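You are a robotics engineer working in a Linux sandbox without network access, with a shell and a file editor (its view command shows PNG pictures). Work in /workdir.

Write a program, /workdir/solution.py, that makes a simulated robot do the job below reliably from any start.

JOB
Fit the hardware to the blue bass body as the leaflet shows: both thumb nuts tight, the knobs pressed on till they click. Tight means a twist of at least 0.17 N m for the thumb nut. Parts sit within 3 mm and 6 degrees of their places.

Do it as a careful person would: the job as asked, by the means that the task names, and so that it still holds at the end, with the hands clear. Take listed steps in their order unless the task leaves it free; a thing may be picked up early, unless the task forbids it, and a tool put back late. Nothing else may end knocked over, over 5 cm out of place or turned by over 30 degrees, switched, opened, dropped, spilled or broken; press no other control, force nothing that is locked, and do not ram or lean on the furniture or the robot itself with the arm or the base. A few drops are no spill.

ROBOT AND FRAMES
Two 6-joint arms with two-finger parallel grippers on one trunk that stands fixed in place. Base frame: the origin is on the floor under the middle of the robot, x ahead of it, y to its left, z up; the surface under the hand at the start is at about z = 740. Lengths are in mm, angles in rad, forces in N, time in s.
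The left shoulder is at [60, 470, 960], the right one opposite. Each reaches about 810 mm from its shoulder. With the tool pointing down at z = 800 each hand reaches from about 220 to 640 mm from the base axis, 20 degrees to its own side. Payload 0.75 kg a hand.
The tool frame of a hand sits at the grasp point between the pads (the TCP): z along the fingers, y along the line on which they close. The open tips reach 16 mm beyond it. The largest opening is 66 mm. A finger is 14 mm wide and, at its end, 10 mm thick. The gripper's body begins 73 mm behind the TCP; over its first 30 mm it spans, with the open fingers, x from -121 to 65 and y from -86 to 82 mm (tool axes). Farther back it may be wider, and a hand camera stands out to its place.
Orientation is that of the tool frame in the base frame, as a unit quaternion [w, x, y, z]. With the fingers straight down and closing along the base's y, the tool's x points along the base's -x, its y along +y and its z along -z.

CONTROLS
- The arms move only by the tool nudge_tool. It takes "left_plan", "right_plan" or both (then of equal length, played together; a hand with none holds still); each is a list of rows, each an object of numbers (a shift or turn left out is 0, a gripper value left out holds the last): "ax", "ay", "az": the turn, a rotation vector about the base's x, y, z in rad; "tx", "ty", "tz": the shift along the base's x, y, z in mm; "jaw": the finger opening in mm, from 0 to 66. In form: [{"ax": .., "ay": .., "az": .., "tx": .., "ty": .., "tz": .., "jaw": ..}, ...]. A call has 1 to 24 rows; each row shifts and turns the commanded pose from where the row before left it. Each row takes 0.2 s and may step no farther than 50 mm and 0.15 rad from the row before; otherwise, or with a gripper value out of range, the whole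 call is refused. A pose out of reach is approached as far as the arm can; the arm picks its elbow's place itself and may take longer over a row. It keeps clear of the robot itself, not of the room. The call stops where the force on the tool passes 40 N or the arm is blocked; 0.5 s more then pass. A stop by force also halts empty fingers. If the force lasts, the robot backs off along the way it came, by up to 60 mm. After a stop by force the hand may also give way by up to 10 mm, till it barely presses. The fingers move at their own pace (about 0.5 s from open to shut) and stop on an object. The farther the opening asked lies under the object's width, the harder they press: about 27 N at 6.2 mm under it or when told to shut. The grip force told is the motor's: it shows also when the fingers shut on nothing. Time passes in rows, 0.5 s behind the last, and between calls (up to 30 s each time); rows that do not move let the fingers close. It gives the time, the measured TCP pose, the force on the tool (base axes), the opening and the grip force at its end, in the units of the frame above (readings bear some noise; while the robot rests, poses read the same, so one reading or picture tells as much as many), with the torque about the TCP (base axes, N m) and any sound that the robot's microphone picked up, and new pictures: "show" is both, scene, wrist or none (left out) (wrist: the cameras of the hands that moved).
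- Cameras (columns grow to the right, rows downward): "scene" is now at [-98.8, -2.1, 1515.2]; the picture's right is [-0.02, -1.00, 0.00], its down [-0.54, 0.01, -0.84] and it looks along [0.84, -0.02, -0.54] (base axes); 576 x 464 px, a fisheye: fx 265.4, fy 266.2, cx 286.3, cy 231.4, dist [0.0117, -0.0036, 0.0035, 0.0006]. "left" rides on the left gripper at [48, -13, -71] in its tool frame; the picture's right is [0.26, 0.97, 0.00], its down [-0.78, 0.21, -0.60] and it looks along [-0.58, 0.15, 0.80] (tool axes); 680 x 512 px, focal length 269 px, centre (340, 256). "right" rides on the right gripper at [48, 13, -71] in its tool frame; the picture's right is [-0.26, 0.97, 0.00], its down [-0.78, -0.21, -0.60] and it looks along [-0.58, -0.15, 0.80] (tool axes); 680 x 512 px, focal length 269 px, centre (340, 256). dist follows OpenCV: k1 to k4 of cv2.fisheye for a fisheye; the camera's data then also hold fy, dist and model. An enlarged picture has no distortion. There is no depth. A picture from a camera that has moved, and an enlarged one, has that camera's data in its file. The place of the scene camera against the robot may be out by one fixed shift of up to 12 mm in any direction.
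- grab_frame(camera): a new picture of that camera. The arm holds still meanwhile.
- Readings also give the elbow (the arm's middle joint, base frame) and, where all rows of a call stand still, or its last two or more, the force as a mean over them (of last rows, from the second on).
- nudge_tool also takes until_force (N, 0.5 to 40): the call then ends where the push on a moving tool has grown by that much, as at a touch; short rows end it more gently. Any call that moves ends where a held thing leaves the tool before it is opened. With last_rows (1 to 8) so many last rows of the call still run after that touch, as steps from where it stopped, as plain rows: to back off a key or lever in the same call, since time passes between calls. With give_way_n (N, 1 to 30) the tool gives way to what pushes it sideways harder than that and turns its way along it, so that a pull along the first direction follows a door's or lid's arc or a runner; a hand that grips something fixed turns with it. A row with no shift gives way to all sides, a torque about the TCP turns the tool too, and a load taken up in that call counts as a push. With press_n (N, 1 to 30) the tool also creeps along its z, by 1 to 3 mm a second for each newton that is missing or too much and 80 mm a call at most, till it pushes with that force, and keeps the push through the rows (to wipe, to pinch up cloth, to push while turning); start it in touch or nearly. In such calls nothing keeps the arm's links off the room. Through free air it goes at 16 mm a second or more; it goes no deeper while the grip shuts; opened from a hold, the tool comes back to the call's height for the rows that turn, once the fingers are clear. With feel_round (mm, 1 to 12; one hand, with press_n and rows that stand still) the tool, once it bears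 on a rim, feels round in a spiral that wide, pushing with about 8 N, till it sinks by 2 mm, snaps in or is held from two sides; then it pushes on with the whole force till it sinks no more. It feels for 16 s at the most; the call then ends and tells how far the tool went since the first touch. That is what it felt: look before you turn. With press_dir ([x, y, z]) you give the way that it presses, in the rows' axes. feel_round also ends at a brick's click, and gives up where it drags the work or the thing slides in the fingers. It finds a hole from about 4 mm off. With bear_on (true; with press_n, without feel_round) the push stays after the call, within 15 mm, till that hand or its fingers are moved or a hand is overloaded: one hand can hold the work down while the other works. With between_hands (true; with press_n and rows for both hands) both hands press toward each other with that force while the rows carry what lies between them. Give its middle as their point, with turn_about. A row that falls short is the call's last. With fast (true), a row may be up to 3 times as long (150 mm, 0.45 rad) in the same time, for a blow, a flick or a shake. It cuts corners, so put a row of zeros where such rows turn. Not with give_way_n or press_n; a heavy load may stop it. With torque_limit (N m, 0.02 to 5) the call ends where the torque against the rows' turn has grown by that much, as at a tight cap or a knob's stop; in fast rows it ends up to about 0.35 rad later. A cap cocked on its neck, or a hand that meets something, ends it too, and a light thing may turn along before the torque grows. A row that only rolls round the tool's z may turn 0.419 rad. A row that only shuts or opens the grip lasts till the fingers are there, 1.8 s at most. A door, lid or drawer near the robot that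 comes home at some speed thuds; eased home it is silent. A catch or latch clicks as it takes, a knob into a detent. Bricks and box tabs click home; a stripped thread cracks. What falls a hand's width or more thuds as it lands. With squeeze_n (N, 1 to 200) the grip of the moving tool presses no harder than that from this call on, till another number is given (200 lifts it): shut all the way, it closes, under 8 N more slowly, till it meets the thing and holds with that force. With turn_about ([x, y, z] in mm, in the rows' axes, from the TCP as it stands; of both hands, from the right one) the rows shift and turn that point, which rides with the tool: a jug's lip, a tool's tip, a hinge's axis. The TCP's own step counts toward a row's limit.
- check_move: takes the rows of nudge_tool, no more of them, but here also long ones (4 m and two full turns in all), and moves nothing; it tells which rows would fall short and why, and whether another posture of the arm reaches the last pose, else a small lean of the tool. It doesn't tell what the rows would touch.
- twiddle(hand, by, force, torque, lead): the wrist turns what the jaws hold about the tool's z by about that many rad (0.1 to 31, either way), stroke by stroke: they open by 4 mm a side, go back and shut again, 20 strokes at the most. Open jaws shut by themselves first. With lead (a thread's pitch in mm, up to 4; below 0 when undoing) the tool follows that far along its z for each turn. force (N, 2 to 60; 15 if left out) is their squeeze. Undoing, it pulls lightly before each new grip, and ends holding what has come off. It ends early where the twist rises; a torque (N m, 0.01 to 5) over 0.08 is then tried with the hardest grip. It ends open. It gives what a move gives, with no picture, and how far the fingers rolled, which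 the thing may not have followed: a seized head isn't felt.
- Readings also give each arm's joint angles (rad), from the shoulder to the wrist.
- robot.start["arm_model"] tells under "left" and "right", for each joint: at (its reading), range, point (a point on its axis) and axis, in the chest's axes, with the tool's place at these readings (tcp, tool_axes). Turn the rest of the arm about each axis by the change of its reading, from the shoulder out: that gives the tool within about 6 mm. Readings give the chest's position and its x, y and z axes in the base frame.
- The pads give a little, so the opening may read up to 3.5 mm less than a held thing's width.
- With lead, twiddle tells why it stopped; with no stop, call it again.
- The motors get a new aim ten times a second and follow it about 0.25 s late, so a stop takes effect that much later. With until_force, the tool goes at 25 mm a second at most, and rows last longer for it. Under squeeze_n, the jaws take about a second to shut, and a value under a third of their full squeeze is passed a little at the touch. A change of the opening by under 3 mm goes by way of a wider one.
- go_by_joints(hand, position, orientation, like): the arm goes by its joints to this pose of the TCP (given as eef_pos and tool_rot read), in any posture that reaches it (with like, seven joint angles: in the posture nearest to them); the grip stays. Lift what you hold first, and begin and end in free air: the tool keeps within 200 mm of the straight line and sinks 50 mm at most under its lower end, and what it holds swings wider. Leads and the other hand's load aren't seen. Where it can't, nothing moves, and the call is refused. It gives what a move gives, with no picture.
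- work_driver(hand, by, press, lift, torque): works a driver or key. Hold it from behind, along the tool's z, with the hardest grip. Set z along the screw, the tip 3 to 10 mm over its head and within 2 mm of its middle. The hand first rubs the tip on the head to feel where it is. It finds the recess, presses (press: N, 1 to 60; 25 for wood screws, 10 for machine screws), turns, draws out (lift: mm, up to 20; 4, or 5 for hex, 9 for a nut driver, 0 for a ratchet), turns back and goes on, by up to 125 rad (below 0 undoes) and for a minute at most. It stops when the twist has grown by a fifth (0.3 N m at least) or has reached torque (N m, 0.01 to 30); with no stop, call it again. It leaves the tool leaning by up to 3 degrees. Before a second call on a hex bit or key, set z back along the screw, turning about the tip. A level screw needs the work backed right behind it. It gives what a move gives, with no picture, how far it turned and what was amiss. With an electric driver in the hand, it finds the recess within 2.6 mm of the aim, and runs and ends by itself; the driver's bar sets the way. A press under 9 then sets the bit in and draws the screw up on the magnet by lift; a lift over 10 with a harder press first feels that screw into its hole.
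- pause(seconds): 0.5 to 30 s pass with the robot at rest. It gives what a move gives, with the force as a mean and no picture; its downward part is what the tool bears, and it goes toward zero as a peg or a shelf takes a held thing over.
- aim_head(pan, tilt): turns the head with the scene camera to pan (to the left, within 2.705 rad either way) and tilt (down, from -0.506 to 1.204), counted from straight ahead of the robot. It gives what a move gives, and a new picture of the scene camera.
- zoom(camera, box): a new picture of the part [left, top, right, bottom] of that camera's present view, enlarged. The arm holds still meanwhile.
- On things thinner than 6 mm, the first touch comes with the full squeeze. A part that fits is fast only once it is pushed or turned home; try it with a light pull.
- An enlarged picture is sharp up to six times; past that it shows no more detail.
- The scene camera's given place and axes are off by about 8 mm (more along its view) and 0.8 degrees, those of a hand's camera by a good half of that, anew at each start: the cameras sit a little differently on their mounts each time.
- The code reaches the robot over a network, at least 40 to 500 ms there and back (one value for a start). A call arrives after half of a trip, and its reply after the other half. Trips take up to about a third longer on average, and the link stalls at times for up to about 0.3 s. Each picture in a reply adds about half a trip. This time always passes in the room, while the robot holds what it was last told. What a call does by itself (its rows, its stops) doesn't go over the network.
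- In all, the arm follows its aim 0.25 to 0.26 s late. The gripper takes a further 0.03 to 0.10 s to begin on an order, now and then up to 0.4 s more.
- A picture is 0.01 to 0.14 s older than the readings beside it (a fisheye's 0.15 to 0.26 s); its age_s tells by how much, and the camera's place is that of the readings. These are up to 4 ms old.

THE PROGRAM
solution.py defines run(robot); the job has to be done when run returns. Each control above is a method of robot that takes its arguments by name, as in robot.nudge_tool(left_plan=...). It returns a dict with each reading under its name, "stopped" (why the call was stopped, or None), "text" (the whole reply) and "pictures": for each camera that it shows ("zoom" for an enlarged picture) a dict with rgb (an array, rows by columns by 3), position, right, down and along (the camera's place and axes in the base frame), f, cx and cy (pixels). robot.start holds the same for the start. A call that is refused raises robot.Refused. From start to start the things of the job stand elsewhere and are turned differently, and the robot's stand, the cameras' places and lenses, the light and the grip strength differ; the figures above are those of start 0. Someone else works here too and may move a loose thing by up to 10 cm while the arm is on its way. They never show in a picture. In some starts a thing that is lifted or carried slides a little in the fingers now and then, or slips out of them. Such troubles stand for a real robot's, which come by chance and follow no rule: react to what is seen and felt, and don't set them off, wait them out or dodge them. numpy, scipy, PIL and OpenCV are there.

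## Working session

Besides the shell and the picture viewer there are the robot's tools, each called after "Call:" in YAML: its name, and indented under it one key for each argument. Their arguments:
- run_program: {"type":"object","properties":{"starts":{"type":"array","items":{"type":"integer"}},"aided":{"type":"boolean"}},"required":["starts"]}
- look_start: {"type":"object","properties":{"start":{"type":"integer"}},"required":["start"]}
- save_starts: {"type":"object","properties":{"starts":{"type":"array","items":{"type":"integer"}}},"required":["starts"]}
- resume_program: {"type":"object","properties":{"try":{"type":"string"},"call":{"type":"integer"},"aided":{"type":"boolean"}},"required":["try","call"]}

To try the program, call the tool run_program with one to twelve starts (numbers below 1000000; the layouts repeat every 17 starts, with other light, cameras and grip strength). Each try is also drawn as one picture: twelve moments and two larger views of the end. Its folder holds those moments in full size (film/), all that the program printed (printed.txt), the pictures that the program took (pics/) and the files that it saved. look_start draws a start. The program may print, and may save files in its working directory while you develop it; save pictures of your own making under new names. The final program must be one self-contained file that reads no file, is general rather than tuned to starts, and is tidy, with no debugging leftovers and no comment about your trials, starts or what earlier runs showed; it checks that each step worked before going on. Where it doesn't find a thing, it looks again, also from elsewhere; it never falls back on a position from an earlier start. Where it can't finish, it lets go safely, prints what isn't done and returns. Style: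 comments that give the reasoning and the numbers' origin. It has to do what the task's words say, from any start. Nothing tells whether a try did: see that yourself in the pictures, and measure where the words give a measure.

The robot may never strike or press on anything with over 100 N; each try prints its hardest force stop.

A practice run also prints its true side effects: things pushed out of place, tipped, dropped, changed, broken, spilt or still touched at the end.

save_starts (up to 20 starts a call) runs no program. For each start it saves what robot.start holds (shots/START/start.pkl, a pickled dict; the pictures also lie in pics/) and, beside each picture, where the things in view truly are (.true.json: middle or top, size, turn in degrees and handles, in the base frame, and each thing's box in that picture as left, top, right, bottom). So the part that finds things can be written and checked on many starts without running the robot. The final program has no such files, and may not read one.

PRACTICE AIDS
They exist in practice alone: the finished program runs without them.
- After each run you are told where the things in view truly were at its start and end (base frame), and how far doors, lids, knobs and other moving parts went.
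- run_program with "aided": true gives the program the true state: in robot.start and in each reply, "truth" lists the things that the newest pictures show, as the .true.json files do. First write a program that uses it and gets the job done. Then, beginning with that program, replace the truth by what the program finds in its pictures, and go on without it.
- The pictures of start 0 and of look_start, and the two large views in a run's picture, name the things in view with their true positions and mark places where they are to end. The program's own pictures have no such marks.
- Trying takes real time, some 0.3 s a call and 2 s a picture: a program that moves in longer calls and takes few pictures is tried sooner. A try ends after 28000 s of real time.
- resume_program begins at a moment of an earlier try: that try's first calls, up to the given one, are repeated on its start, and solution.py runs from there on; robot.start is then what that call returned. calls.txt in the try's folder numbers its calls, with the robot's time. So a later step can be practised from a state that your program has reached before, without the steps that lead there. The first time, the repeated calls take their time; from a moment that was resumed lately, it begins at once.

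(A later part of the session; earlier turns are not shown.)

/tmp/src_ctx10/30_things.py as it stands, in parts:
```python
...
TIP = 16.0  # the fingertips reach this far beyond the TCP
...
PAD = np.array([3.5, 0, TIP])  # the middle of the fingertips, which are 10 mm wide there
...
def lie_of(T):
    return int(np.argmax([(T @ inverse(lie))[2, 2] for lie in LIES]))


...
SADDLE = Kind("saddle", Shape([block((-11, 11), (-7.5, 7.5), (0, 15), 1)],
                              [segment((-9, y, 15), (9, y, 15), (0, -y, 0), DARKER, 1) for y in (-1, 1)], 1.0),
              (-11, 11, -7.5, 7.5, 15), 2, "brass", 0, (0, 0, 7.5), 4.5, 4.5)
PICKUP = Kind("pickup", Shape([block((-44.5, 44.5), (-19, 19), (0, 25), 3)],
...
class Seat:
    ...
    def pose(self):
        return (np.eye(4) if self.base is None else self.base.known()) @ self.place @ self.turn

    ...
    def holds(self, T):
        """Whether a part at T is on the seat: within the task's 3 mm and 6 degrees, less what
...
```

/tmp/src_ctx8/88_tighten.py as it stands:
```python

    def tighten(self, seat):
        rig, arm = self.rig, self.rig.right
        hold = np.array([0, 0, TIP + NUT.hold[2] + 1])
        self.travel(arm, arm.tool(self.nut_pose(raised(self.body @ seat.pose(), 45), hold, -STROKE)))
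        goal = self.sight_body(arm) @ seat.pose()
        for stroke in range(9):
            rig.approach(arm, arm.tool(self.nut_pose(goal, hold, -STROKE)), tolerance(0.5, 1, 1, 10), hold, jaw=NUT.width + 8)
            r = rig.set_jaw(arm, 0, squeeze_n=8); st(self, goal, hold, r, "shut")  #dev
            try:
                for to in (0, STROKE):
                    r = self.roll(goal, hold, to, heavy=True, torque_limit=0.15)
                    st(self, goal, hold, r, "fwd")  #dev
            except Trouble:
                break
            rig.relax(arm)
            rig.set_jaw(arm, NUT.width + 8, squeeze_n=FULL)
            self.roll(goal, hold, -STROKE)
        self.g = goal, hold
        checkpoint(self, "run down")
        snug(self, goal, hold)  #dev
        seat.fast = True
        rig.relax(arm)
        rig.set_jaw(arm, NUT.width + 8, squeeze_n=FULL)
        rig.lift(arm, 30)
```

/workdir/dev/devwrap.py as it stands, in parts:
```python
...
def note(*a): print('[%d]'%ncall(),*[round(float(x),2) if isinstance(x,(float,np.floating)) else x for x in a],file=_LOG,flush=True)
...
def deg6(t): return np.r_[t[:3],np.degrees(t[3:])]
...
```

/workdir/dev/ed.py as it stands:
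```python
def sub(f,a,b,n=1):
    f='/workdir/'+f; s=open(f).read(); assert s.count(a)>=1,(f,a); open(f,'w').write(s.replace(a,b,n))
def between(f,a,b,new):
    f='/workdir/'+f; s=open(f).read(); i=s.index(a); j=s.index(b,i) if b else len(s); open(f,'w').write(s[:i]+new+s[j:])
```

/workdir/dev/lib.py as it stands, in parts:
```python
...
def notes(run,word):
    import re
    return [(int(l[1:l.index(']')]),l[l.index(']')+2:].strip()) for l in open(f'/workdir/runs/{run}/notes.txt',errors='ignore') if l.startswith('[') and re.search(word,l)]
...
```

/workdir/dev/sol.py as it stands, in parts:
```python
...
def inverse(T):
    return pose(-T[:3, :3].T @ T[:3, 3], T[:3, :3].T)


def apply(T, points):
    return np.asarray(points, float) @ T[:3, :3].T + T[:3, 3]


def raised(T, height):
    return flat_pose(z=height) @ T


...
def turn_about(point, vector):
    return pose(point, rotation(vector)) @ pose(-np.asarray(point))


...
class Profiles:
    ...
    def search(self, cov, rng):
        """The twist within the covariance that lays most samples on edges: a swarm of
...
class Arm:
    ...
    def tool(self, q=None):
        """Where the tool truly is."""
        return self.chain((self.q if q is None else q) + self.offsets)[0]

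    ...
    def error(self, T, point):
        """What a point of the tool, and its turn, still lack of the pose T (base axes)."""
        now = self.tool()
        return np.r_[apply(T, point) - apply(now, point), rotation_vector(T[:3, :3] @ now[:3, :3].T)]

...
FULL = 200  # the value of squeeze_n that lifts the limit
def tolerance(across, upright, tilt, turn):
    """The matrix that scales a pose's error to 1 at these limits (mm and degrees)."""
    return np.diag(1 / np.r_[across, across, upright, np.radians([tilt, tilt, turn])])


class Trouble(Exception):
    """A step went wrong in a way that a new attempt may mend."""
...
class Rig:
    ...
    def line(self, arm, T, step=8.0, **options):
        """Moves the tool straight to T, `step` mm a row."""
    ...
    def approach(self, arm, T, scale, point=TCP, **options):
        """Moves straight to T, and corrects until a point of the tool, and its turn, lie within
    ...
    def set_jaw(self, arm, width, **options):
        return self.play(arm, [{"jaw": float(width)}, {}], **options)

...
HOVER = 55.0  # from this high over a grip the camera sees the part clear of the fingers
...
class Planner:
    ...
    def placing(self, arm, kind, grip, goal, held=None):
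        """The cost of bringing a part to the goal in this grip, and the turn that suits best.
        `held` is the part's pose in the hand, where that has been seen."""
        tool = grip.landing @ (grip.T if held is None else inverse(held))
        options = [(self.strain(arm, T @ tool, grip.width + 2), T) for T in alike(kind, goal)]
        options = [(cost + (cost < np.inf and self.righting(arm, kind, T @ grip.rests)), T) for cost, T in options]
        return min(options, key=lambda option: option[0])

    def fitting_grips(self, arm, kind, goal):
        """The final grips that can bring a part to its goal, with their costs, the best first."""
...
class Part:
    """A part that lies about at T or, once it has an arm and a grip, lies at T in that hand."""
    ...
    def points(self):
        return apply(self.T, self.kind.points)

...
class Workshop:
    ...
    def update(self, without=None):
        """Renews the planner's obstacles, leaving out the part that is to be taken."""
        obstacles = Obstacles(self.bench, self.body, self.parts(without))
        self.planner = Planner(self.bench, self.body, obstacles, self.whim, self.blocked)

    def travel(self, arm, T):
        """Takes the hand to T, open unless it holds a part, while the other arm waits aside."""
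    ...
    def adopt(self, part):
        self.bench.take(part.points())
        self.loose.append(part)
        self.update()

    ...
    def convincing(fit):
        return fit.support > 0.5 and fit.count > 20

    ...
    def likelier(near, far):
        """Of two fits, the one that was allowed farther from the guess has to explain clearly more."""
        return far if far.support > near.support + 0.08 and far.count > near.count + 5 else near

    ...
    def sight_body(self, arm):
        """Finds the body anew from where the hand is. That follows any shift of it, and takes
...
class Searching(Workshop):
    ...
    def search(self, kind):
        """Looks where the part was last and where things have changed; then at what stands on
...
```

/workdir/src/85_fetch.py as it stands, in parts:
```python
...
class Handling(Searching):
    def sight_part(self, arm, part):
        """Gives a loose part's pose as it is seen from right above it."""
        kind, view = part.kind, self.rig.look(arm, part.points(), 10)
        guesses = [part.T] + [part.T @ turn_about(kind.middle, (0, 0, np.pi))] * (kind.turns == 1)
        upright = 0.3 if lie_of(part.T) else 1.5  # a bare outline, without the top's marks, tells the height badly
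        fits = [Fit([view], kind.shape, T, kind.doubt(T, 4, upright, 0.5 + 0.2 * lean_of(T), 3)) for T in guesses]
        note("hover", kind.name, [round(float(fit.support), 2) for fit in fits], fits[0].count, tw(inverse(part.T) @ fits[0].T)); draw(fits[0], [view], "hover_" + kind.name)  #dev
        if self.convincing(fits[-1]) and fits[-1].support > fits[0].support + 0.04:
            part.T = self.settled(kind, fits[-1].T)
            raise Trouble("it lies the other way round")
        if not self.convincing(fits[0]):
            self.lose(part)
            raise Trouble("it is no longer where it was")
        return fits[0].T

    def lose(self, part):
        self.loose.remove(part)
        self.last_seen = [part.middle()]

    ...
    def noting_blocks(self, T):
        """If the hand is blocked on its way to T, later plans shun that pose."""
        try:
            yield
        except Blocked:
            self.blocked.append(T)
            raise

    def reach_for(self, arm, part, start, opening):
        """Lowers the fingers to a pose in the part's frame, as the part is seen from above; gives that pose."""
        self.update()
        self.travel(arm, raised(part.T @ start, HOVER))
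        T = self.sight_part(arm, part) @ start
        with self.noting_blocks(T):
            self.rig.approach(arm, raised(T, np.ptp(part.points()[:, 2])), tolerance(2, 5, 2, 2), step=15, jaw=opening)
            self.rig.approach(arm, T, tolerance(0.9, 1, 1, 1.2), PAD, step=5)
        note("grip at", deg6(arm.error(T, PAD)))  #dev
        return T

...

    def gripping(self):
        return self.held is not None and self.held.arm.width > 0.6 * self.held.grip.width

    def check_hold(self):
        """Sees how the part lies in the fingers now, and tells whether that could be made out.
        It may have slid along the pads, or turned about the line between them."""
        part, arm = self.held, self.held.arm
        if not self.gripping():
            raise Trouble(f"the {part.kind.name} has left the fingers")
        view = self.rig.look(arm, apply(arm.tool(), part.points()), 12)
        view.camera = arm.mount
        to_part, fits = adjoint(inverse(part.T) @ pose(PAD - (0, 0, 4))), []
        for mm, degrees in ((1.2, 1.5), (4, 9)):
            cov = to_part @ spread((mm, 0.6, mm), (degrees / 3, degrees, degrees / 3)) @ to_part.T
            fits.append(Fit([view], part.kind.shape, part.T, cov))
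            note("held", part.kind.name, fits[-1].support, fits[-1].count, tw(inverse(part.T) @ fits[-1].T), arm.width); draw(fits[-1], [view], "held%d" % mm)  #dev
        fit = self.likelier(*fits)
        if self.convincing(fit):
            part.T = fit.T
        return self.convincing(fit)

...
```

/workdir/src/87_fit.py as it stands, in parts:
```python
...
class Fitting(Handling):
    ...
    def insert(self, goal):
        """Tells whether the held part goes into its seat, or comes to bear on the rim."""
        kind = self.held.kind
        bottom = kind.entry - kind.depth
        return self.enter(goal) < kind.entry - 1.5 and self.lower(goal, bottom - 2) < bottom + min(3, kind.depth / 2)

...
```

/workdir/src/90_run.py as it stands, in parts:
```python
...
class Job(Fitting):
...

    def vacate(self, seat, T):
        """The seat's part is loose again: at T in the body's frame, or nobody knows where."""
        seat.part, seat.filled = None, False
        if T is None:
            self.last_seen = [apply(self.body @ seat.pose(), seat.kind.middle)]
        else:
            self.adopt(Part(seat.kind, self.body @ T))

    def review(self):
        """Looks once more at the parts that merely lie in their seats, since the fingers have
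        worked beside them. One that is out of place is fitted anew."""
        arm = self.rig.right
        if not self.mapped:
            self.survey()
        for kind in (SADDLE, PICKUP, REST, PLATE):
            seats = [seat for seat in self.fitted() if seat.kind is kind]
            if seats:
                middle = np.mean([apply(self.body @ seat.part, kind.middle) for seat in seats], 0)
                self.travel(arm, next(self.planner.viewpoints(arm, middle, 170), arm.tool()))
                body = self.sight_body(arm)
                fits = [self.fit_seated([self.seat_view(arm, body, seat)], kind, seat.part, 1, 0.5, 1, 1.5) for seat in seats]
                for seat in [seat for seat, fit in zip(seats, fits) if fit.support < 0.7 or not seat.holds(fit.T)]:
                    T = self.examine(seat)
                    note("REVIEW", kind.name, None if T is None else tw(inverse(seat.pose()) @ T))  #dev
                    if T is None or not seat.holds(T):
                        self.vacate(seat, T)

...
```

```bash
cd /workdir && cat src/80_job.py src/60_rig.py
```

```text
# ---------------------------------------------------------------------------
# Getting to know the bench, and finding the parts on it
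# ---------------------------------------------------------------------------

class Part:
    """A part that lies about at T or, once it has an arm and a grip, lies at T in that hand."""

    def __init__(self, kind, T):
        self.kind, self.T = kind, T
        self.arm = self.grip = None

    def points(self):
        return apply(self.T, self.kind.points)

    def middle(self):
        return apply(self.T, self.kind.middle)


class Workshop:
    """What is known of the bench, the body and the parts, and the ways to look at them."""

    # Poses for the survey: x, distance from the middle line, heading toward the arm's own
    # side, tilt. They keep the hand between the shoulders, where no wall can stand, and well
    # above all that stands on the bench. The last is where the arm waits.
    SURVEY = [(300, 110, 0, -10), (440, 130, -20, 5), (530, 260, -30, 5), (530, 420, 0, 0),
              (430, 440, 90, -10), (400, 440, -90, -15), (310, 400, 0, -10)]
    SURVEY_HEIGHT = 280.0

    def __init__(self, robot):
        self.rig = Rig(robot)
        self.seats, self.loose, self.held = leaflet(), [], None
        self.body = self.bench = self.planner = None
        self.whim, self.blocked, self.mapped = 0.0, [], False

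    def waiting_pose(self, arm, station=-1):
        x, y, heading, tilt = self.SURVEY[station]
        side = np.sign(arm.shoulder[1])
        return pose((x, side * y, BENCH + self.SURVEY_HEIGHT), tool_axes(side * np.radians(heading), np.radians(tilt)))

    def park(self, arm):
        if self.planner is None:
            self.rig.follow(arm, [arm.joints_for(self.waiting_pose(arm))], OPEN)
        elif np.linalg.norm(arm.tool()[:3, 3] - self.waiting_pose(arm)[:3, 3]) > 40:
            self.travel(arm, self.waiting_pose(arm))

    def survey(self, shift=(0, 0)):
        """Looks over the whole bench with both hands and maps it anew."""
        views = []
        for arm in self.rig.arms:
            self.park(arm)
        for arm in self.rig.arms:
            for station in range(len(self.SURVEY)):
                q = arm.joints_for(flat_pose(*shift) @ self.waiting_pose(arm, station), easy=False)
                if q is not None:
                    self.rig.follow(arm, [q], OPEN)
                    views.append(self.rig.look(arm))
        body, agreement = find_body([view for view in views if view.arm is self.rig.right], BENCH + BODY_HEIGHT)
        note("body", tw(body), agreement)  #dev
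        if agreement < 0.3:
            raise Trouble("the body is not in sight")
        if self.body is None:
            self.calibrate(body)
            for view in views:
                view.camera = view.arm.tool(view.q) @ view.arm.mount
                self.rig.hide_fingers(view.arm, view)
        elif not self.mapped:
            self.body = raised(body, self.body[2, 3] - body[2, 3])
        self.bench, self.mapped = Bench(views, self.body, [part.points() for part in self.loose]), True
        self.update()
        drawmap(self.bench)  #dev

    def calibrate(self, body):
        calibration, pockets = Calibration(self.rig.arms, body), Shape(marks=[pocket_edges(p) for p in POCKETS])
        for arm in self.rig.arms[::-1]:
            stations, seen, jaws = self.stations(arm, calibration.body, pockets), 0, [30, OPEN]
            while stations and (seen < 6 or jaws and seen < 12):
                # The nearest view comes first, then always the one that tells most.
                telling = [(seen > 0) * np.linalg.slogdet(calibration.uncertainty(arm, q))[1] - 6 * np.log(distance)
                           for q, distance in stations]
                q, distance = stations.pop(int(np.argmax(telling)))
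                self.rig.follow(arm, [q], OPEN)
                cov = calibration.uncertainty(arm, arm.q)
                view = self.rig.look(arm, apply(calibration.body, pockets.points), 15 + 2 * np.sqrt(cov.diagonal().max()))
                fit = Fit([view], pockets, calibration.body, cov)
                note("body", len(stations), distance, fit.support, fit.count, tw(inverse(calibration.body) @ fit.T)); draw(fit, [view], "body")  #dev
                if fit.support > 0.75 and fit.count > 100:
                    calibration.add(arm, view.q, view.camera, fit)
                    seen += 1
                if jaws and self.sight_fingers(arm, jaws[0], calibration):
                    jaws.pop(0)
            self.park(arm)
            note("offsets", np.degrees(arm.offsets), tw(inverse(arm.given_mount) @ arm.mount), calibration.body[:3, 3])  #dev
            if seen < 4 or len(jaws) > 1:
                raise Trouble("the cameras can't be calibrated")
        self.body = calibration.body

    def sight_fingers(self, arm, jaw, calibration):
        """The fingertips tell where the camera sits, if they stand out from what is behind them."""
        if jaw != OPEN:
            self.rig.set_jaw(arm, jaw)
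        fingers = finger_edges(arm.width)
        view = self.rig.look(arm, apply(arm.tool(), fingers.points), 8, mask=False)
        view.camera = arm.mount
        fit = Fit([view], fingers, np.eye(4), calibration.uncertainty(arm, None))
        note("finger", fit.support, tw(fit.T)); draw(fit, [view], "finger")  #dev
        if fit.support > 0.9:
            calibration.add(arm, None, view.camera, fit)
        return fit.support > 0.9

    def stations(self, arm, body, pockets):
        """Postures over the near side of the bench that have most of the pockets in sight."""
        view, found = View(self.rig.lenses[arm.side], arm.mount), []
        self.rig.hide_fingers(arm, view)
        points = apply(body, pockets.points[::4])
        bearing = np.arctan2(*(points.mean(0) - arm.shoulder)[1::-1])
        for swing, reach, height in corners((-0.3, 0, 0.3), (330, 440, 540), (130, 220)):
            position = np.r_[arm.shoulder[:2] + reach * np.array([np.cos(bearing + swing), np.sin(bearing + swing)]), body[2, 3] + height]
            for turn, tilt, _ in np.radians(corners((0, 45, -45, 90, -90, 140, -140), (-20, 5, 30, 45), [0])):
                T = pose(position, tool_axes(bearing + turn, tilt))
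                if T[0, 3] < points[:, 0].mean() + 40 and abs(T[1, 3]) < 450 and view.shows(apply(inverse(T), points)).mean() > 0.75:
                    q = arm.joints_for(T)
                    if q is not None:
                        found.append((q, np.linalg.norm(apply(T, arm.mount[:3, 3]) - points.mean(0))))
        return found

    def fitted(self):
        return [seat for seat in self.seats if seat.part is not None]

    def parts(self, without=None):
        """The kinds and poses of the parts that are known to lie about or on the body."""
        loose = [(part.kind, part.T) for part in self.loose if part is not without]
        return loose + [(seat.kind, self.body @ seat.part) for seat in self.fitted()]

    def update(self, without=None):
        """Renews the planner's obstacles, leaving out the part that is to be taken."""
        obstacles = Obstacles(self.bench, self.body, self.parts(without))
        self.planner = Planner(self.bench, self.body, obstacles, self.whim, self.blocked)

    def travel(self, arm, T):
        """Takes the hand to T, open unless it holds a part, while the other arm waits aside."""
        for other in self.rig.arms:
            if other is not arm and not np.allclose(T, self.waiting_pose(arm)):
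                self.park(other)
        holding = self.held is not None and self.held.arm is arm
        points = [HAND, finger_points(arm.width if holding else OPEN)] + ([apply(self.held.T, self.held.kind.points)] if holding else [])
        self.rig.follow(arm, self.planner.route(arm, T, np.vstack(points)), None if holding else OPEN)

    def nearer_arm(self, point):
        """The right arm does the fitting, so it is preferred by 100 mm."""
        return min(self.rig.arms, key=lambda arm: np.linalg.norm(point[:2] - arm.shoulder[:2]) - 100 * (arm is self.rig.right))

    def lacking(self):
        """The kinds of which more are still to be fitted than are known to lie about."""
        wanted, known = [seat.kind for seat in self.seats if seat.part is None], [part.kind for part in self.loose]
        return [kind for kind in dict.fromkeys(wanted) if wanted.count(kind) > known.count(kind)]

    def take_stock(self):
        """Has a close look at the spots that may be parts, the fair matches first."""
        waiting = sorted(self.bench.spots, key=lambda spot: spot.middle[1])
        for limit in (1.0, 1.8):
            for spot in list(waiting):
                if any(spot.unlike(kind) < limit for kind in self.lacking()):
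                    waiting.remove(spot)
                    with contextlib.suppress(Trouble):  # what is missed here is searched for when its turn comes
                        self.inspect(spot, [kind for kind in self.lacking() if spot.unlike(kind) < 3])

    def inspect(self, spot, kinds):
        """Notes the part on a spot, if it is of one of these kinds and stands upright."""
        arm, length = self.nearer_arm(spot.middle), max(kind.size[0] for kind in kinds)
        T = next(self.planner.viewpoints(arm, spot.middle, 150 + 0.5 * length), None)
        if T is None:
            return
        self.travel(arm, T)
        view = self.rig.look(arm, spot.middle + turned([(length / 2, 0), (length / 2, 20)]), 12)
        fits = []
        for kind in kinds:
            # The footprint of a small part tells little about its turn.
            turns = {SADDLE: range(0, 180, 30), BATTERY: (0, 25, -25, 180, 205, 155)}.get(kind, (0, 180)[:1 + (kind.turns == 1)])
            for turn in np.radians(turns):
                guess = flat_pose(*spot.middle, spot.yaw + turn) @ kind.resting(np.eye(4))
                fits.append((Fit([view], kind.shape, guess, kind.doubt(guess, 6, 1.5, 0.5, 10 if len(turns) > 2 else 5)), kind))
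        fit, kind = max(fits, key=lambda pair: pair[0].support)
        note("inspect", kind.name, arm.side, "%.1f" % spot.unlike(kind), {k.name: round(max(float(f.support) for f, j in fits if j is k), 2) for k in kinds}, fit.count, tw(fit.T)); draw(fit, [view], "inspect_" + kind.name)  #dev
        if fit.support > 0.6:
            self.adopt(Part(kind, flat_pose(*fit.T[:2, 3], spot.middle[2], yaw_of(fit.T))))

    def adopt(self, part):
        self.bench.take(part.points())
        self.loose.append(part)
        self.update()

    @staticmethod
    def convincing(fit):
        return fit.support > 0.5 and fit.count > 20

    @staticmethod
    def likelier(near, far):
        """Of two fits, the one that was allowed farther from the guess has to explain clearly more."""
        return far if far.support > near.support + 0.08 and far.count > near.count + 5 else near

    def held_pieces(self, arm):
        return [apply(arm.tool() @ self.held.T, piece) for piece in self.held.kind.shape.pieces] if self.held else []

    def landmarks(self):
        """The body as it looks by now: its empty pockets and the parts fitted so far."""
        taken = [seat.pose()[:2, 3] for seat in self.seats if seat.filled]
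        marks = [pocket_edges(pocket) for pocket in POCKETS if not any(np.allclose(xy, pocket[:2], atol=5) for xy in taken)]
        pieces, screens = [], []
        for seat in self.seats:
            if seat.part is not None and seat.kind in (PICKUP, REST):
                marks.append(moved(seat.part, seat.kind.shape.marks))
            if seat.filled:
                outlined = seat.part is not None and seat.kind in (REST, PLATE)
                (pieces if outlined else screens).extend(apply(seat.known(), piece) for piece in seat.kind.shape.pieces)
        return Shape(pieces, marks, 2.5, screens)

    def sight_body(self, arm):
        """Finds the body anew from where the hand is. That follows any shift of it, and takes
        up what the calibration has left of the arm's errors in this posture."""
        view, landmarks = self.rig.look(arm), self.landmarks()
        for piece in self.held_pieces(arm) + [part.points() for part in self.loose]:
            view.hide(piece, 4)
        if len(landmarks.edges(view, self.body)) < 40:
            return self.body
        for cov in (spread((1.5, 1.5, 0.8), (0.25, 0.25, 0.5)), spread((8, 8, 0.8), (0.25, 0.25, 3))):
            fit = Fit([view], landmarks, self.body, cov)
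            note("landmarks", fit.support, fit.count, tw(inverse(self.body) @ fit.T), "sd", deg6(np.sqrt(np.diag(fit.cov)))); draw(fit, [view], "landmarks")  #dev
            if fit.support > 0.6:
                self.body = flat_pose(*fit.T[:2, 3], self.body[2, 3], yaw_of(fit.T))
                return fit.T
        self.mapped = False
        raise Trouble("the body is not where it was")

    def seat_view(self, arm, body, seat):
        """An enlarged view of a seat, in the body's frame, with the parts round it masked."""
        T = body @ seat.pose()
        view = self.rig.look(arm, apply(T, seat.kind.points), 10)
        others = [apply(body @ other.part, piece)
                  for other in self.fitted() if other is not seat for piece in other.kind.shape.pieces]
        for piece in [piece for piece in others if piece[:, 2].max() > apply(T, seat.kind.middle)[2]] + self.held_pieces(arm):
            view.hide(piece, 2)
        view.camera = inverse(body) @ view.camera
        return view

    @staticmethod
    def fit_seated(views, kind, guess, *doubt):
        shape = Shape(kind.shape.pieces, [kind.shape.marks], kind.shape.step, floor=-guess[2, 3] - 4)
        fit = Fit(views, shape, guess, kind.doubt(guess, *doubt))
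        note("seated", kind.name, fit.support, fit.count, tw(inverse(guess) @ fit.T), "sd", deg6(np.sqrt(np.diag(fit.cov)))); draw(fit, views, "seat_" + kind.name)  #dev
        return fit


# ---------------------------------------------------------------------------
# The robot: moving, gripping and looking
# ---------------------------------------------------------------------------

OPEN = 66.0
FULL = 200  # the value of squeeze_n that lifts the limit


def tolerance(across, upright, tilt, turn):
    """The matrix that scales a pose's error to 1 at these limits (mm and degrees)."""
    return np.diag(1 / np.r_[across, across, upright, np.radians([tilt, tilt, turn])])


class Trouble(Exception):
    """A step went wrong in a way that a new attempt may mend."""


class Blocked(Trouble):
    """The hand has met something."""


class Rig:
    def __init__(self, robot):
        self.robot = robot
        self.lenses = robot.start["pictures"]
        self.left, self.right = self.arms = [Arm(side, robot.start) for side in ("left", "right")]
        self.clicks = 0

    def call(self, control, **arguments):
        try:
            reply = getattr(self.robot, control)(**arguments)
        except self.robot.Refused as refusal:
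            raise Trouble(f"a call was refused: {refusal}") from refusal
        if "left_eef_pos" in reply:
            for arm in self.arms:
                arm.read(reply)
        self.clicks += any(sound in reply["text"] for sound in ("snap", "click"))
        return reply

    def play(self, arm, rows, **options):
        """Runs rows, 24 at a time. A stop makes the measured pose the commanded one; it means
        a collision or a lost part."""
        for k in range(0, len(rows), 24):
            reply = self.call("nudge_tool", **{arm.side + "_plan": rows[k:k + 24]}, **options)
            if reply["stopped"] or "out of reach" in reply["text"]:
                arm.rebase()
                raise Blocked(reply["stopped"] or "a pose is out of reach")
        return reply

    def follow(self, arm, path, jaw=None, free=True, pace=0.11, heavy=False, **options):
        """Moves through a list of joint angles, `pace` rad a row. Only a move in free air
        tells the arm's lag."""
        commands, before = [], arm.q
        for q in path:
            count = int(abs(q - before).max() / pace) + 1
            commands += [arm.command_for(before + (q - before) * (k + 1) / count, before, heavy) for k in range(count)]
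            last, before = before, q
        rows = arm.rows_to(commands, 3 if options.get("fast") else 1)
        if jaw is not None:
            rows[0]["jaw"] = float(jaw)
        reply = self.play(arm, rows, **options)
        if free:
            arm.learn_lag(last)
        return reply

    def line(self, arm, T, step=8.0, **options):
        """Moves the tool straight to T, `step` mm a row."""
        start, path = arm.tool(), [arm.q]
        change = to_twist(inverse(start) @ T)
        count = int(np.linalg.norm(change[:3]) / step) + 1
        for k in range(count):
            path.append(arm.joints_for(start @ from_twist(change * (k + 1) / count), path[-1], easy=False))
            if path[-1] is None:
                raise Trouble("a straight move is out of reach")
        return self.follow(arm, path[1:], **options)

    def approach(self, arm, T, scale, point=TCP, **options):
        """Moves straight to T, and corrects until a point of the tool, and its turn, lie within
        the tolerance. At rest a joint sticks harder than in motion, so one that hasn't followed
        is given more. In free air that ends within 2 mm of the goal."""
        self.line(arm, T, **options)
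        owed = np.zeros(6)
        for tries in range(12):
            error = arm.error(T, point)
            off = np.linalg.norm(error[:3])
            if abs(scale @ error).max() < 1 or tries > 1 and off > 6 or tries > 7 and off < 3:
                break
            before = arm.q
            step = arm.correction(T, point, scale) - before
            owed *= owed * step > 0
            self.follow(arm, [before + step + owed])
            owed = np.clip(owed + 0.0025 * np.sign(step), -0.008, 0.008) * (abs(arm.q - before) < 0.3 * abs(step))
        error = arm.error(T, point)
        STATS.append((tries, abs(scale @ error).max(), 1 / scale[0, 0]))  #dev
        if np.linalg.norm(error[:3]) > 3 and abs(scale @ error).max() > 1.5:
            note("blocked", deg6(error), arm.lead() * 1000)  #dev
            self.relax(arm)
            raise Blocked("something is in the hand's way")

    def relax(self, arm):
        """Takes the push out of the arm, so that it doesn't spring when the fingers open."""
        self.follow(arm, [arm.q], free=False)

    def lift(self, arm, height):
        """Raises the hand along its pads, or by the shoulder alone if it can't go that way."""
        closing = arm.tool()[:3, 1]
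        top = pose(height * unit((0, 0, 1) - closing[2] * closing)) @ arm.tool()
        try:
            self.line(arm, top, 6)
        except Trouble:
            self.follow(arm, [arm.swung(top[2, 3] - arm.tool()[2, 3])], pace=0.02)

    def set_jaw(self, arm, width, **options):
        return self.play(arm, [{"jaw": float(width)}, {}], **options)

    def look(self, arm, points=None, margin=8, mask=True):
        """A view from the hand's camera, enlarged round the points if there are any."""
        if points is None:
            picture = self.call("grab_frame", camera=arm.side)["pictures"][arm.side]
        else:
            whole = View(self.lenses[arm.side], arm.tool() @ arm.mount)
            pixels, depth = whole.project(points)
            full = np.array(whole.open.shape[::-1], float)
            low, high = np.clip(pixels.min(0), 0, full), np.clip(pixels.max(0), 0, full)
            # At over 5 pixels a mm, knurls and chamfers would spoil the match with the plain shapes.
            scale = whole.f / depth.mean()
            size = full * np.clip(((high - low + 2 * margin * scale) / full).max(), np.clip(scale / 5.2, 1 / 6, 0.95), 0.95)
            corner = np.clip((low + high - size) / 2, 0, full - size)
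            box = [int(v) for v in np.r_[corner, corner + size]]
            picture = self.call("zoom", camera=arm.side, box=box)["pictures"]["zoom"]
        q = arm.joints_at(picture)
        view = View(picture, arm.tool(q) @ arm.mount)
        view.arm, view.q = arm, q
        if mask:
            self.hide_fingers(arm, view)
        return view

    @staticmethod
    def hide_fingers(arm, view):
        for piece in finger_pieces(arm.width):
            view.hide(apply(view.camera @ inverse(arm.mount), piece), 2 + 0.003 * view.f)
```

```bash
cd /workdir && ls runs | tail -12 && cat dev/n.sh dev/r.sh dev/x15.py && grep -h "TROUBLE" runs/026_*/printed.txt | cut -c1-140 | sed 's/^[^T]*TROUBLE//' | sort | uniq -c | sort -rn
```

```text
025_start77
025_start78
025_start79
026_start80
026_start81
026_start82
026_start83
026_start84
026_start85
026_start86
026_start87
027_start82
#!/bin/bash
# n.sh run from to width
grep -av "\] body\|finger \|inspect\|landmarks\|CHECKPOINT\|shut \[\|fwd \[\|snug\|^ " /workdir/runs/$1/notes.txt | awk -F'[][]' -v a=${2:-0} -v b=${3:-99999} '$2>=a && $2<=b' | sed 's/np.float64//g; s/array//g; s/  */ /g' | cut -c1-${4:-170}
#!/bin/bash
# r.sh run from to width: the recovery story
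/workdir/dev/n.sh $1 ${2:-0} ${3:-99999} 400 | grep -a "TROUBLE\|DROP\|located\|shove\|EXTRA\|GAVE\|relay\|width\|blocked\|hover\|set down\|IN \|changes\|grip at\|Trace\|Error" | sed 's/\[ /[/g; s/\.\([0-9]\)[0-9]/.\1/g; s/thumb //g; s/\. / /g; s/\.\]/]/g;s/\.,/,/g' | cut -c1-${4:-130}
# resumes just after a part was let go on its seat, from the checkpoint of its offer
def main(robot):
    run,ck,call=open('/workdir/dev/resume.txt').read().split(); Tap.base=int(call)
    J=restore('/workdir/runs/%s/ckpt/%04d.pkl'%(run,int(ck)),robot)
    for a in J.rig.arms: a.read(robot.start); a.rebase()
    seat=next(s for s in J.seats if s.part is None); J.held=None; seat.filled=True; J.last_seen=[]
    for s in J.seats[J.seats.index(seat):7]: J.persist(s.kind.name,J.complete,s)
    J.review(); J.leave()
run=guarded(main)
```

```bash
cd /workdir && cat src/82_search.py src/88_tighten.py
```

```text
# ---------------------------------------------------------------------------
# Finding a part again that has been dropped or moved
# ---------------------------------------------------------------------------

SCAN = 54.0  # a part is looked for this far to either side of where it is thought to be


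class Searching(Workshop):
    def __init__(self, robot):
        super().__init__(robot)
        self.reference = []  # the overview from before a part was last reached for
        self.last_seen = []  # the points at which a part was lost sight of

    def overview(self):
        """Two views of the body and the bench beside it, always from the same postures."""
        arm, views = self.rig.right, []
        for station in (0, -1):
            self.travel(arm, self.waiting_pose(arm, station))
            views.append(self.rig.look(arm))
        return views

    def changes(self, kind):
        """The points at which the overview has changed by about the size of such a part."""
        grid, level, found = self.bench.grid, self.body[2, 3], []
        for pair in zip(self.reference, self.overview()):
            before, after = (np.log(grid.seen(view, view.smooth, level) + 12) for view in pair)
            both = np.all([ndimage.binary_erosion(grid.seen(view, view.open, level), iterations=2) for view in pair], 0)
            both &= np.linalg.norm(grid.xy - pair[1].camera[:2, 3], axis=2) < 420
            after -= np.median((after - before)[both], 0)
            # The two views differ by a few millimetres, so a cell is compared with its neighbours too.
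            step = np.maximum(after - ndimage.maximum_filter(before, (3, 3, 1)), ndimage.minimum_filter(before, (3, 3, 1)) - after)
            changed = ndimage.binary_opening(both & (step.max(2) > 0.15), np.ones((2, 2)))
            labels, count = ndimage.label(ndimage.binary_dilation(changed, iterations=2))
            for k in range(1, count + 1):
                xy = grid.xy[changed & (labels == k)]
                share = len(xy) * grid.cell ** 2 / kind.size[:2].prod()
                point = Spot(xy, level, None).middle
                pixel = pair[1].project(point)[0]
                for _ in range(2):
                    point = pair[1].on_level(pixel, self.planner.obstacles.floor(point + ring(0, 0, 0, 8)) + kind.middle[2])
                known = any(abs(point - other)[:2].max() < 20 for other in self.last_seen)
                if share > 0.12 and self.bench.inland[grid.index(point)] > 8 and not known:
                    found.append((abs(np.log(share)), point))
            drawdiff(pair, step, changed)  #dev
        note("changes", [(round(float(c), 2), p.round()) for c, p in found])  #dev
        return [point for _, point in sorted(found, key=lambda pair: pair[0])]

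    def views_of(self, kind, point):
        """Enlarged views of the place round a point, from up to three sides."""
        arm, radius = self.nearer_arm(point), np.linalg.norm(kind.size) / 2
        poses = list(itertools.islice(self.planner.viewpoints(arm, point, 165 + radius), 14))
        sights, views = [], []
        for _ in poses[:3]:
            T = max(poses, key=lambda T: min([np.linalg.norm(T[:3, :3] @ GAZE - sight) for sight in sights] or [0]))
            sights.append(T[:3, :3] @ GAZE)
            self.travel(arm, T)
            views.append(self.rig.look(arm, point + ring(0, 0, 0, radius), SCAN))
        keep("locate", kind, point, views, self)  #dev
        return views

    def scan(self, kind, lie, point, view):
        """Slides and turns the edges of a part that lies so over the view, round a point. Gives
        the four poses that match best, none of them near a better one."""
        radius = np.linalg.norm(kind.size) / 2
        step = 1.5 + 0.05 * radius
        edges = edge_map(view, 0.6 * step * view.f / view.project(point)[1])
        # The outline of a small part changes with the line of sight, so it is drawn anew for each patch.
        strips = np.array_split(np.arange(-SCAN, SCAN + 1, step), round(7 / step))
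        patches = [corners(xs, ys, [0]) for xs in strips for ys in strips]
        turns, found, best = kind.turns if lie in (0, 5) else 1, [], []
        for yaw in np.arange(0, 2 * np.pi / turns, 1.4 * step / radius) if turns else [0]:
            lying = flat_pose(*point[:2], 0, yaw) @ kind.resting(LIES[lie])
            under = apply(lying, kind.points[::len(kind.points) // 12])
            for shifts in patches:
                shifts[:, 2] = self.planner.obstacles.floor(under + shifts[:, None])
                scores = slide(view, edges, kind.shape, lying, shifts)
                found.append((scores.max(), pose(shifts[scores.argmax()]) @ lying))
        for _, T in sorted(found, key=lambda option: -option[0]):
            if len(best) < 4 and all(abs(apply(T - other, kind.points)).max() > 3 * step for other in best):
                best.append(T)
        return best

    def match(self, kind, point, views):
        """Tries every way that such a part may lie near a point. Gives the best match: the edge
        samples found less those missed, their share, the pose."""
        lies = [0, 1, 5] + [2] * (kind.turns == 1) + [3] * (kind is SADDLE)
        guesses = [T for view in views[:2] for lie in lies for T in self.scan(kind, lie, point, view)]
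        trials = self.rank(kind, views, guesses, (2 + 0.03 * kind.size[0], 4, 6, 6))
        # A wrong way up often finds the outline sooner than the right one, which has more to
        # match. So the best of each way gets a second go, and so does the winner, turned over.
        turns = np.pi * np.array([(1, 0, 0), (0, 1, 0), (0, 0, 1), (0.5, 0, 0), (-0.5, 0, 0)])
        guesses = list({lie_of(T): T for _, _, T in trials[::-1]}.values())
        for doubt in ((4, 5, 5, 5), (1.5, 2, 2, 2)):
            guesses += [trials[0][2] @ turn_about(kind.middle, turn) for turn in turns]
            trials = self.rank(kind, views, guesses, doubt)[:4]
            guesses = [T for _, _, T in trials]
        found, missed, T = trials[0]
        note("located", kind.name, found, missed, "lie", lie_of(T), tw(T), [(a - b, lie_of(c)) for a, b, c in trials[1:]])  #dev
        for k, view in enumerate(views): draw(Fit([view], kind.shape, T, spread(.7, .5)), [view], "locate%d" % k)  #dev
        return found - missed, found / (found + missed + 10), Fit(views, kind.shape, T, kind.doubt(T, 1, 2, 1, 1)).T

    @staticmethod
    def rank(kind, views, guesses, doubt):
        """Fits the guesses to one view after another, as the camera's place errs by a millimetre
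        in each. Gives the edge samples found and missed, and the pose, of the best ones."""
        trials = [(0, 0, T, kind.doubt(T, *doubt)) for T in guesses]
        for view in views:
            fits = [(Fit([view], kind.shape, T, cov), found, missed) for found, missed, T, cov in trials]
            trials = [(found + fit.count, missed + fit.missed, fit.T, fit.cov + kind.doubt(fit.T, 1, 1, 1, 1))
                      for fit, found, missed in fits]
            trials = sorted(trials, key=lambda trial: trial[1] - trial[0])[:12]
        return [trial[:3] for trial in trials]

    def settled(self, kind, T):
        """A part that is seen about flat on the bench or on the body's face is taken to lie just so."""
        up = (T @ inverse(LIES[lie_of(T)]))[:3, 2]
        flat = turn_about(apply(T, kind.middle), np.cross(up, (0, 0, 1))) @ T
        rise = min(np.array([self.bench.level, self.body[2, 3]]) - apply(flat, kind.points)[:, 2].min(), key=abs)
        return raised(flat, rise) if lean_of(T) < 4 and abs(rise) < 3.5 else T

    def credible(self, kind, T):
        """Whether a part can lie at T: over the bench, not in the air and not inside something."""
        middle = apply(T, kind.middle)
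        lowest = self.planner.obstacles.floor(apply(T, kind.points), 30)
        return self.bench.inland[self.bench.grid.index(middle)] > 4 and lowest < middle[2] < self.body[2, 3] + 45

    def pick_out(self, kind, points):
        """Looks round some points for a part of this kind that isn't known yet; notes the best
        match. Where the part is, about 0.8 of its edges are found; where it isn't, seldom over 0.6."""
        known = [T for other, T in self.parts() if other is kind]
        points, visited, matches = iter(points), [], []
        while len(visited) < 7 and (point := next(points, None)) is not None:
            point = np.r_[point[:2], self.planner.obstacles.floor(point + ring(0, 0, 0, 8)) + kind.middle[2]]
            views = [] if any(abs(point - other)[:2].max() < 20 for other in visited) else self.views_of(kind, point)
            if not views:
                continue
            visited.append(point)
            for view, T, piece in itertools.product(views, known, kind.shape.pieces):
                view.hide(apply(T, piece), 6)
            score, support, T = self.match(kind, point, views)
            if self.credible(kind, T):
                if support > 0.62:
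                    matches.append((support, T))
                if support > 0.5:  # what lay at the rim of the views is worth a look of its own
                    points = itertools.chain([apply(T, kind.middle)], points)
                if support > 0.75 and score > 60:
                    break
        if matches:
            self.adopt(Part(kind, self.settled(kind, max(matches, key=lambda match: match[0])[1])))
        return bool(matches)

    def leads(self, kind):
        yield self.last_seen[0]
        yield from self.changes(kind)[:3]
        yield from self.last_seen[1:]

    def search(self, kind):
        """Looks where the part was last and where things have changed; then at what stands on
        the bench, the new things first; then all over the body."""
        self.update()
        found = self.last_seen and self.pick_out(kind, self.leads(kind))
        if not found:
            earlier = self.bench
            self.survey(RANDOM.uniform(-25, 25, 2) * (self.whim > 1))
            spots = [spot for spot in self.bench.spots if spot.unlike(kind) < 3]
            spots.sort(key=lambda spot: spot.unlike(kind) + self.whim * RANDOM.random())
            found = self.pick_out(kind, self.bench.newcomers(earlier, kind)[:2] + [spot.middle for spot in spots])
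        if not found and self.whim > 0:
            points = apply(self.body, corners((-100, 0, 100), (-85, 10, 105, 200), [0]))
            found = self.pick_out(kind, RANDOM.permutation(points))
        if not found:
            raise Trouble(f"no {kind.name} is to be found")
        self.last_seen = []

    def snug(self, goal, hold):
        """Turns the gripped nut on in short steps, and tells whether it resists. The wrist's
        friction alone reads up to 0.16 N m; on a tight nut the pads slip at about 0.3."""
        arm = self.rig.right
        for step in (0.25, 0.15, 0.15):
            reply = self.rig.follow(arm, [arm.q + step * np.eye(6)[5]], free=False, pace=0.14)
            st(self, goal, hold, reply, "snug")  #dev
            if reply["right_wrist_torque"][2] > 0.23:
                return True
        return False

    def tighten(self, seat):
        """Runs a nut down its stud, stroke by stroke with the hardest grip, till it is tight."""
        rig, arm = self.rig, self.rig.right
        hold = np.array([0, 0, TIP + NUT.hold[2] + 1])
        self.travel(arm, arm.tool(self.nut_pose(raised(self.body @ seat.pose(), 45), hold, -STROKE)))
        goal = self.sight_body(arm) @ seat.pose()
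        resisted = 0
        for _ in range(14):
            start = arm.tool(self.nut_pose(goal, hold, -STROKE))
            rig.approach(arm, start, tolerance(0.7, 1.2, 1, 10), hold, jaw=NUT.width + 8)
            reply = rig.set_jaw(arm, 0, squeeze_n=FULL)
            st(self, goal, hold, reply, "shut")  #dev
            if not NUT.width - 2.5 < arm.width < NUT.width + 1.5:
                raise Trouble("the fingers missed it")
            try:
                reply = self.roll(goal, hold, STROKE - 0.3, heavy=True, torque_limit=0.14)
                st(self, goal, hold, reply, "fwd")  #dev
                resists = reply["right_wrist_torque"][2] > 0.17
            except Blocked:
                st(self, goal, hold, Tap.calls[-1][2], "stop")  #dev
                resists = True
            # A weak grip may slip before the reading gets so high; then more strokes would add nothing.
            resisted = (resisted + 1) * resists
            seat.fast = resists and self.snug(goal, hold) or resisted > 4
            if not seat.fast:  # on a tight nut the twist stays on till the fingers are off it
                rig.relax(arm)
            rig.set_jaw(arm, NUT.width + 8)
            if seat.fast:
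                return rig.lift(arm, 30)
            self.roll(goal, hold, -STROKE)
        raise Trouble("it doesn't get tight")
```

```bash
cd /workdir && grep -ah "TROUBLE" runs/026_*/notes.txt | sed 's/^[^T]*TROUBLE//' | cut -c1-100 | sort | uniq -c | sort -rn; grep -ah "slip" runs/026_start8[0-3]/notes.txt | head -3; python3 - <<'E'
import re,glob,numpy as np,collections
d=collections.defaultdict(list)
for f in sorted(glob.glob('/workdir/runs/02[56]_*/notes.txt')):
    kind=None;first=True
    for l in open(f,errors='ignore'):
        m=re.search(r'\] hover ([a-z ]+) \[',l)
        if m: kind=m.group(1); first=True
        if '] slip' in l and first:
            v=[float(x) for x in re.findall(r'-?\d+\.\d*(?:e-?\d+)?',l.split('] slip')[1])]
            d[kind].append(v[:6]); first=False
for k,v in d.items():
    v=np.array(v); print(k,len(v),np.median(v,0).round(1),v.std(0).round(1))
E
```

```text
      2  saddle the saddle has slid in the fingers
      2  saddle it is no longer where it was
      1  thumb rest the thumb rest has slid in the fingers
      1  saddle the fingers missed the saddle
      1  saddle something is in the hand's way
      1  knob something is in the hand's way
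      1  battery stopped in row 1 (right hand): the held thing left the tool; the commanded pose is now the 
[138] slip [0.08 0.02 0.13] [-0.39 -0.44 -0.04]
[170] slip [ 1.03 -0.06 -1.05] [-0.02  0.61 -0.  ]
[257] slip [ 0.93 -0.08 -0.26] [0.04 0.02 0.01]
pickup 20 [ 0.6 -0.1 -0.3  0.1 -0.1  0. ] [0.8 0.1 1.6 0.3 0.6 0.1]
thumb rest 12 [ 0.2 -0.  -0.6  0.1 -0.  -0. ] [1.1 0.1 1.3 0.4 0.5 0.1]
control plate 15 [-0.1 -0.1 -0.   0.1 -0.  -0.1] [0.8 0.1 0.7 0.4 0.4 0.2]
knob 33 [ 0.2 -0.1 -0.8 -0.   0.4  0. ] [1.  0.1 0.9 0.3 0.8 0.1]
bridge 13 [ 0.4 -0.1 -0.6 -0.2 -0.2 -0.1] [0.6 0.2 0.4 0.2 0.3 0.1]
battery 12 [ 0.  -0.1 -0.7 -0.1  0.  -0. ] [0.7 0.2 0.6 0.2 0.6 0.3]
saddle 38 [ 0.1 -0.1 -0.9  0.   0.3 -0. ] [1.1 0.3 1.9 0.1 0.8 0.2]
thumb nut 19 [ 0.4 -0.1 -0.8  0.  -0.1  0. ] [0.7 0.1 0.9 0.1 0.3 0. ]
```

```bash
cd /workdir && rm -rf /tmp/src_ctx11 && cp -r src /tmp/src_ctx11 && cat > /tmp/e1.py <<'E'
import sys; sys.path.insert(0,'/workdir/dev')
from ed import *
f='/workdir/src/85_fetch.py'
sub(f,'''        upright = 0.3 if lie_of(part.T) else 1.5  # a bare outline, without the top's marks, tells the height badly
''','''        # A small outline, or one without the top's marks, tells the height worse than the map does.
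        upright = 0.3 if lie_of(part.T) else min(1.5, kind.size[0] / 45)
''')
between(f,'''    def reach_for(self''','''    def gripping(self)''','''    def descend(self, arm, T, height, opening):
        """Brings the fingers down to T from this height over it."""
        self.rig.approach(arm, raised(T, height), tolerance(2, 5, 2, 2), step=15, jaw=opening)
        self.rig.approach(arm, T, tolerance(0.9, 1, 1, 1.2), PAD, step=5)
        note("grip at", deg6(arm.error(T, PAD)))  #dev

    def reach_for(self, arm, part, start, opening):
        """Lowers the fingers to a pose in the part's frame, as the part is seen from above; gives that pose."""
        self.update()
        self.travel(arm, raised(part.T @ start, HOVER))
        T = self.sight_part(arm, part) @ start
        with self.noting_blocks(T):
            self.descend(arm, T, np.ptp(part.points()[:, 2]), opening)
        return T

    def pick(self, arm, part, grip):
        self.grasp(arm, part, grip, self.reach_for(arm, part, grip.start, grip.opening))

    def grasp(self, arm, part, grip, T):
        """Shuts the fingers, which were sent to T, on a part and lifts it."""
        self.lose(part)
        self.rig.set_jaw(arm, 0, squeeze_n=FULL)
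        note("width", arm.width, arm.grip)  #dev
        if not grip.width - 3.5 < arm.width < grip.span + 2.5:
            raise Trouble("the fingers missed it")
        # Shutting squares and centres the part between the fingers, but doesn't move it along them.
        part.arm, part.grip, part.T = arm, grip, inverse(grip.T)
        part.T[[0, 2], 3] += (inverse(arm.tool()) @ T)[[0, 2]] @ np.r_[PAD, 1] - PAD[[0, 2]]
        self.held = part
        self.update()
        self.rig.line(arm, raised(T, 35), 10)

''')
sub(f,'''        fit = self.likelier(*fits)
        if self.convincing(fit):
            part.T = fit.T''','''        # A match that lies beyond the fingertips is false, since they do hold the part.
        fit = self.likelier(*fits) if apply(fits[1].T, part.kind.points)[:, 2].min() < TIP - 2 else fits[0]
        if self.convincing(fit):
            part.T = fit.T''')
f='/workdir/src/90_run.py'
between(f,'''    def vacate(self''','''    def review(self)''','''    def vacate(self, seat, T):
        """The seat's part is loose again: at T in the body's frame, or nobody knows where."""
        seat.filled = False
        if T is None:
            self.last_seen = [apply(self.body @ seat.pose(), seat.kind.middle)]
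        else:
            self.adopt(Part(seat.kind, self.body @ T))
            if seat.kind is SADDLE:
                self.unseat(seat, self.loose[-1])

    def unseat(self, seat, part):
        """Takes a saddle that perches on a rib off again. There is room only for the upright
        grip that set it in, a little higher so that the fingers clear the bridge's wall."""
        arm, goal = self.rig.right, self.body @ raised(seat.pose(), 3)
        self.update(without=part)
        for _, grip in self.planner.fitting_grips(arm, SADDLE, goal)[:1]:
            place = self.planner.placing(arm, SADDLE, grip, goal)[1]
            lean = -np.arcsin((inverse(place) @ part.T)[1, 2])
            start = inverse(self.body) @ place @ grip.T
            self.travel(arm, raised(self.body @ start, HOVER))
            T = self.sight_body(arm) @ start
            self.descend(arm, T, 15, grip.opening)
            self.grasp(arm, part, grip, T)
            part.T = part.T @ turn_about(SADDLE.middle, (lean, 0, 0))

''')
sub(f,'''                    if T is None or not seat.holds(T):
                        self.vacate(seat, T)''','''                    if T is None or not seat.holds(T):
                        seat.part = None''')
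sub(f,'''worked beside them. One that is out of place is fitted anew."""''','''worked beside them. One that seems out of place counts as still to be done."""''')
f='/workdir/src/30_things.py'
sub(f,'''2, "brass", 0, (0, 0, 7.5), 4.5, 4.5)''','''2, "brass", 0, (0, 0, 6.8), 4.5, 4.5)''')
E
python3 /tmp/e1.py && cat dev/ed.py && grep -n "def between" -A8 dev/ed.py >/dev/null; sed -n '/def descend/,/def check_hold/p' src/85_fetch.py | head -60
```

```text
Traceback (most recent call last):
  File "/tmp/e1.py", line 4, in <module>
    sub(f,'''        upright = 0.3 if lie_of(part.T) else 1.5  # a bare outline, without the top's marks, tells the height badly
    ~~~^^^^^^^^^^^^^^^^^^^^^^^^^^^^^^^^^^^^^^^^^^^^^^^^^^^^^^^^^^^^^^^^^^^^^^^^^^^^^^^^^^^^^^^^^^^^^^^^^^^^^^^^^^^^^^^^^^^^^^^^^
  File "/workdir/dev/ed.py", line 2, in sub
    f='/workdir/'+f; s=open(f).read(); assert s.count(a)>=1,(f,a); open(f,'w').write(s.replace(a,b,n))
                       ~~~~^^^
FileNotFoundError: [Errno 2] No such file or directory: '/workdir//workdir/src/85_fetch.py'
```

```bash
cd /workdir && cat dev/ed.py && sed -i "s#f='/workdir/src#f='src#" /tmp/e1.py && python3 /tmp/e1.py && sed -n '/def descend/,/def check_hold/p' src/85_fetch.py | head -60; sed -n '/def vacate/,/def back_off/p' src/90_run.py
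```

```text
def sub(f,a,b,n=1):
    f='/workdir/'+f; s=open(f).read(); assert s.count(a)>=1,(f,a); open(f,'w').write(s.replace(a,b,n))
def between(f,a,b,new):
    f='/workdir/'+f; s=open(f).read(); i=s.index(a); j=s.index(b,i) if b else len(s); open(f,'w').write(s[:i]+new+s[j:])
    def descend(self, arm, T, height, opening):
        """Brings the fingers down to T from this height over it."""
        self.rig.approach(arm, raised(T, height), tolerance(2, 5, 2, 2), step=15, jaw=opening)
        self.rig.approach(arm, T, tolerance(0.9, 1, 1, 1.2), PAD, step=5)
        note("grip at", deg6(arm.error(T, PAD)))  #dev

    def reach_for(self, arm, part, start, opening):
        """Lowers the fingers to a pose in the part's frame, as the part is seen from above; gives that pose."""
        self.update()
        self.travel(arm, raised(part.T @ start, HOVER))
        T = self.sight_part(arm, part) @ start
        with self.noting_blocks(T):
            self.descend(arm, T, np.ptp(part.points()[:, 2]), opening)
        return T

    def pick(self, arm, part, grip):
        self.grasp(arm, part, grip, self.reach_for(arm, part, grip.start, grip.opening))

    def grasp(self, arm, part, grip, T):
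        """Shuts the fingers, which were sent to T, on a part and lifts it."""
        self.lose(part)
        self.rig.set_jaw(arm, 0, squeeze_n=FULL)
        note("width", arm.width, arm.grip)  #dev
        if not grip.width - 3.5 < arm.width < grip.span + 2.5:
            raise Trouble("the fingers missed it")
        # Shutting squares and centres the part between the fingers, but doesn't move it along them.
        part.arm, part.grip, part.T = arm, grip, inverse(grip.T)
        part.T[[0, 2], 3] += (inverse(arm.tool()) @ T)[[0, 2]] @ np.r_[PAD, 1] - PAD[[0, 2]]
        self.held = part
        self.update()
        self.rig.line(arm, raised(T, 35), 10)

    def gripping(self):
        return self.held is not None and self.held.arm.width > 0.6 * self.held.grip.width

    def check_hold(self):
    def vacate(self, seat, T):
        """The seat's part is loose again: at T in the body's frame, or nobody knows where."""
        seat.filled = False
        if T is None:
            self.last_seen = [apply(self.body @ seat.pose(), seat.kind.middle)]
        else:
            self.adopt(Part(seat.kind, self.body @ T))
            if seat.kind is SADDLE:
                self.unseat(seat, self.loose[-1])

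    def unseat(self, seat, part):
        """Takes a saddle that perches on a rib off again. There is room only for the upright
        grip that set it in, a little higher so that the fingers clear the bridge's wall."""
        arm, goal = self.rig.right, self.body @ raised(seat.pose(), 3)
        self.update(without=part)
        for _, grip in self.planner.fitting_grips(arm, SADDLE, goal)[:1]:
            place = self.planner.placing(arm, SADDLE, grip, goal)[1]
            lean = -np.arcsin((inverse(place) @ part.T)[1, 2])
            start = inverse(self.body) @ place @ grip.T
            self.travel(arm, raised(self.body @ start, HOVER))
            T = self.sight_body(arm) @ start
            self.descend(arm, T, 15, grip.opening)
            self.grasp(arm, part, grip, T)
            part.T = part.T @ turn_about(SADDLE.middle, (lean, 0, 0))

    def review(self):
        """Looks once more at the parts that merely lie in their seats, since the fingers have
        worked beside them. One that seems out of place counts as still to be done."""
        arm = self.rig.right
        if not self.mapped:
            self.survey()
        for kind in (SADDLE, PICKUP, REST, PLATE):
            seats = [seat for seat in self.fitted() if seat.kind is kind]
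            if seats:
                middle = np.mean([apply(self.body @ seat.part, kind.middle) for seat in seats], 0)
                self.travel(arm, next(self.planner.viewpoints(arm, middle, 170), arm.tool()))
                body = self.sight_body(arm)
                fits = [self.fit_seated([self.seat_view(arm, body, seat)], kind, seat.part, 1, 0.5, 1, 1.5) for seat in seats]
                for seat in [seat for seat, fit in zip(seats, fits) if fit.support < 0.7 or not seat.holds(fit.T)]:
                    T = self.examine(seat)
                    note("REVIEW", kind.name, None if T is None else tw(inverse(seat.pose()) @ T))  #dev
                    if T is None or not seat.holds(T):
                        seat.part = None

    def back_off(self):
```

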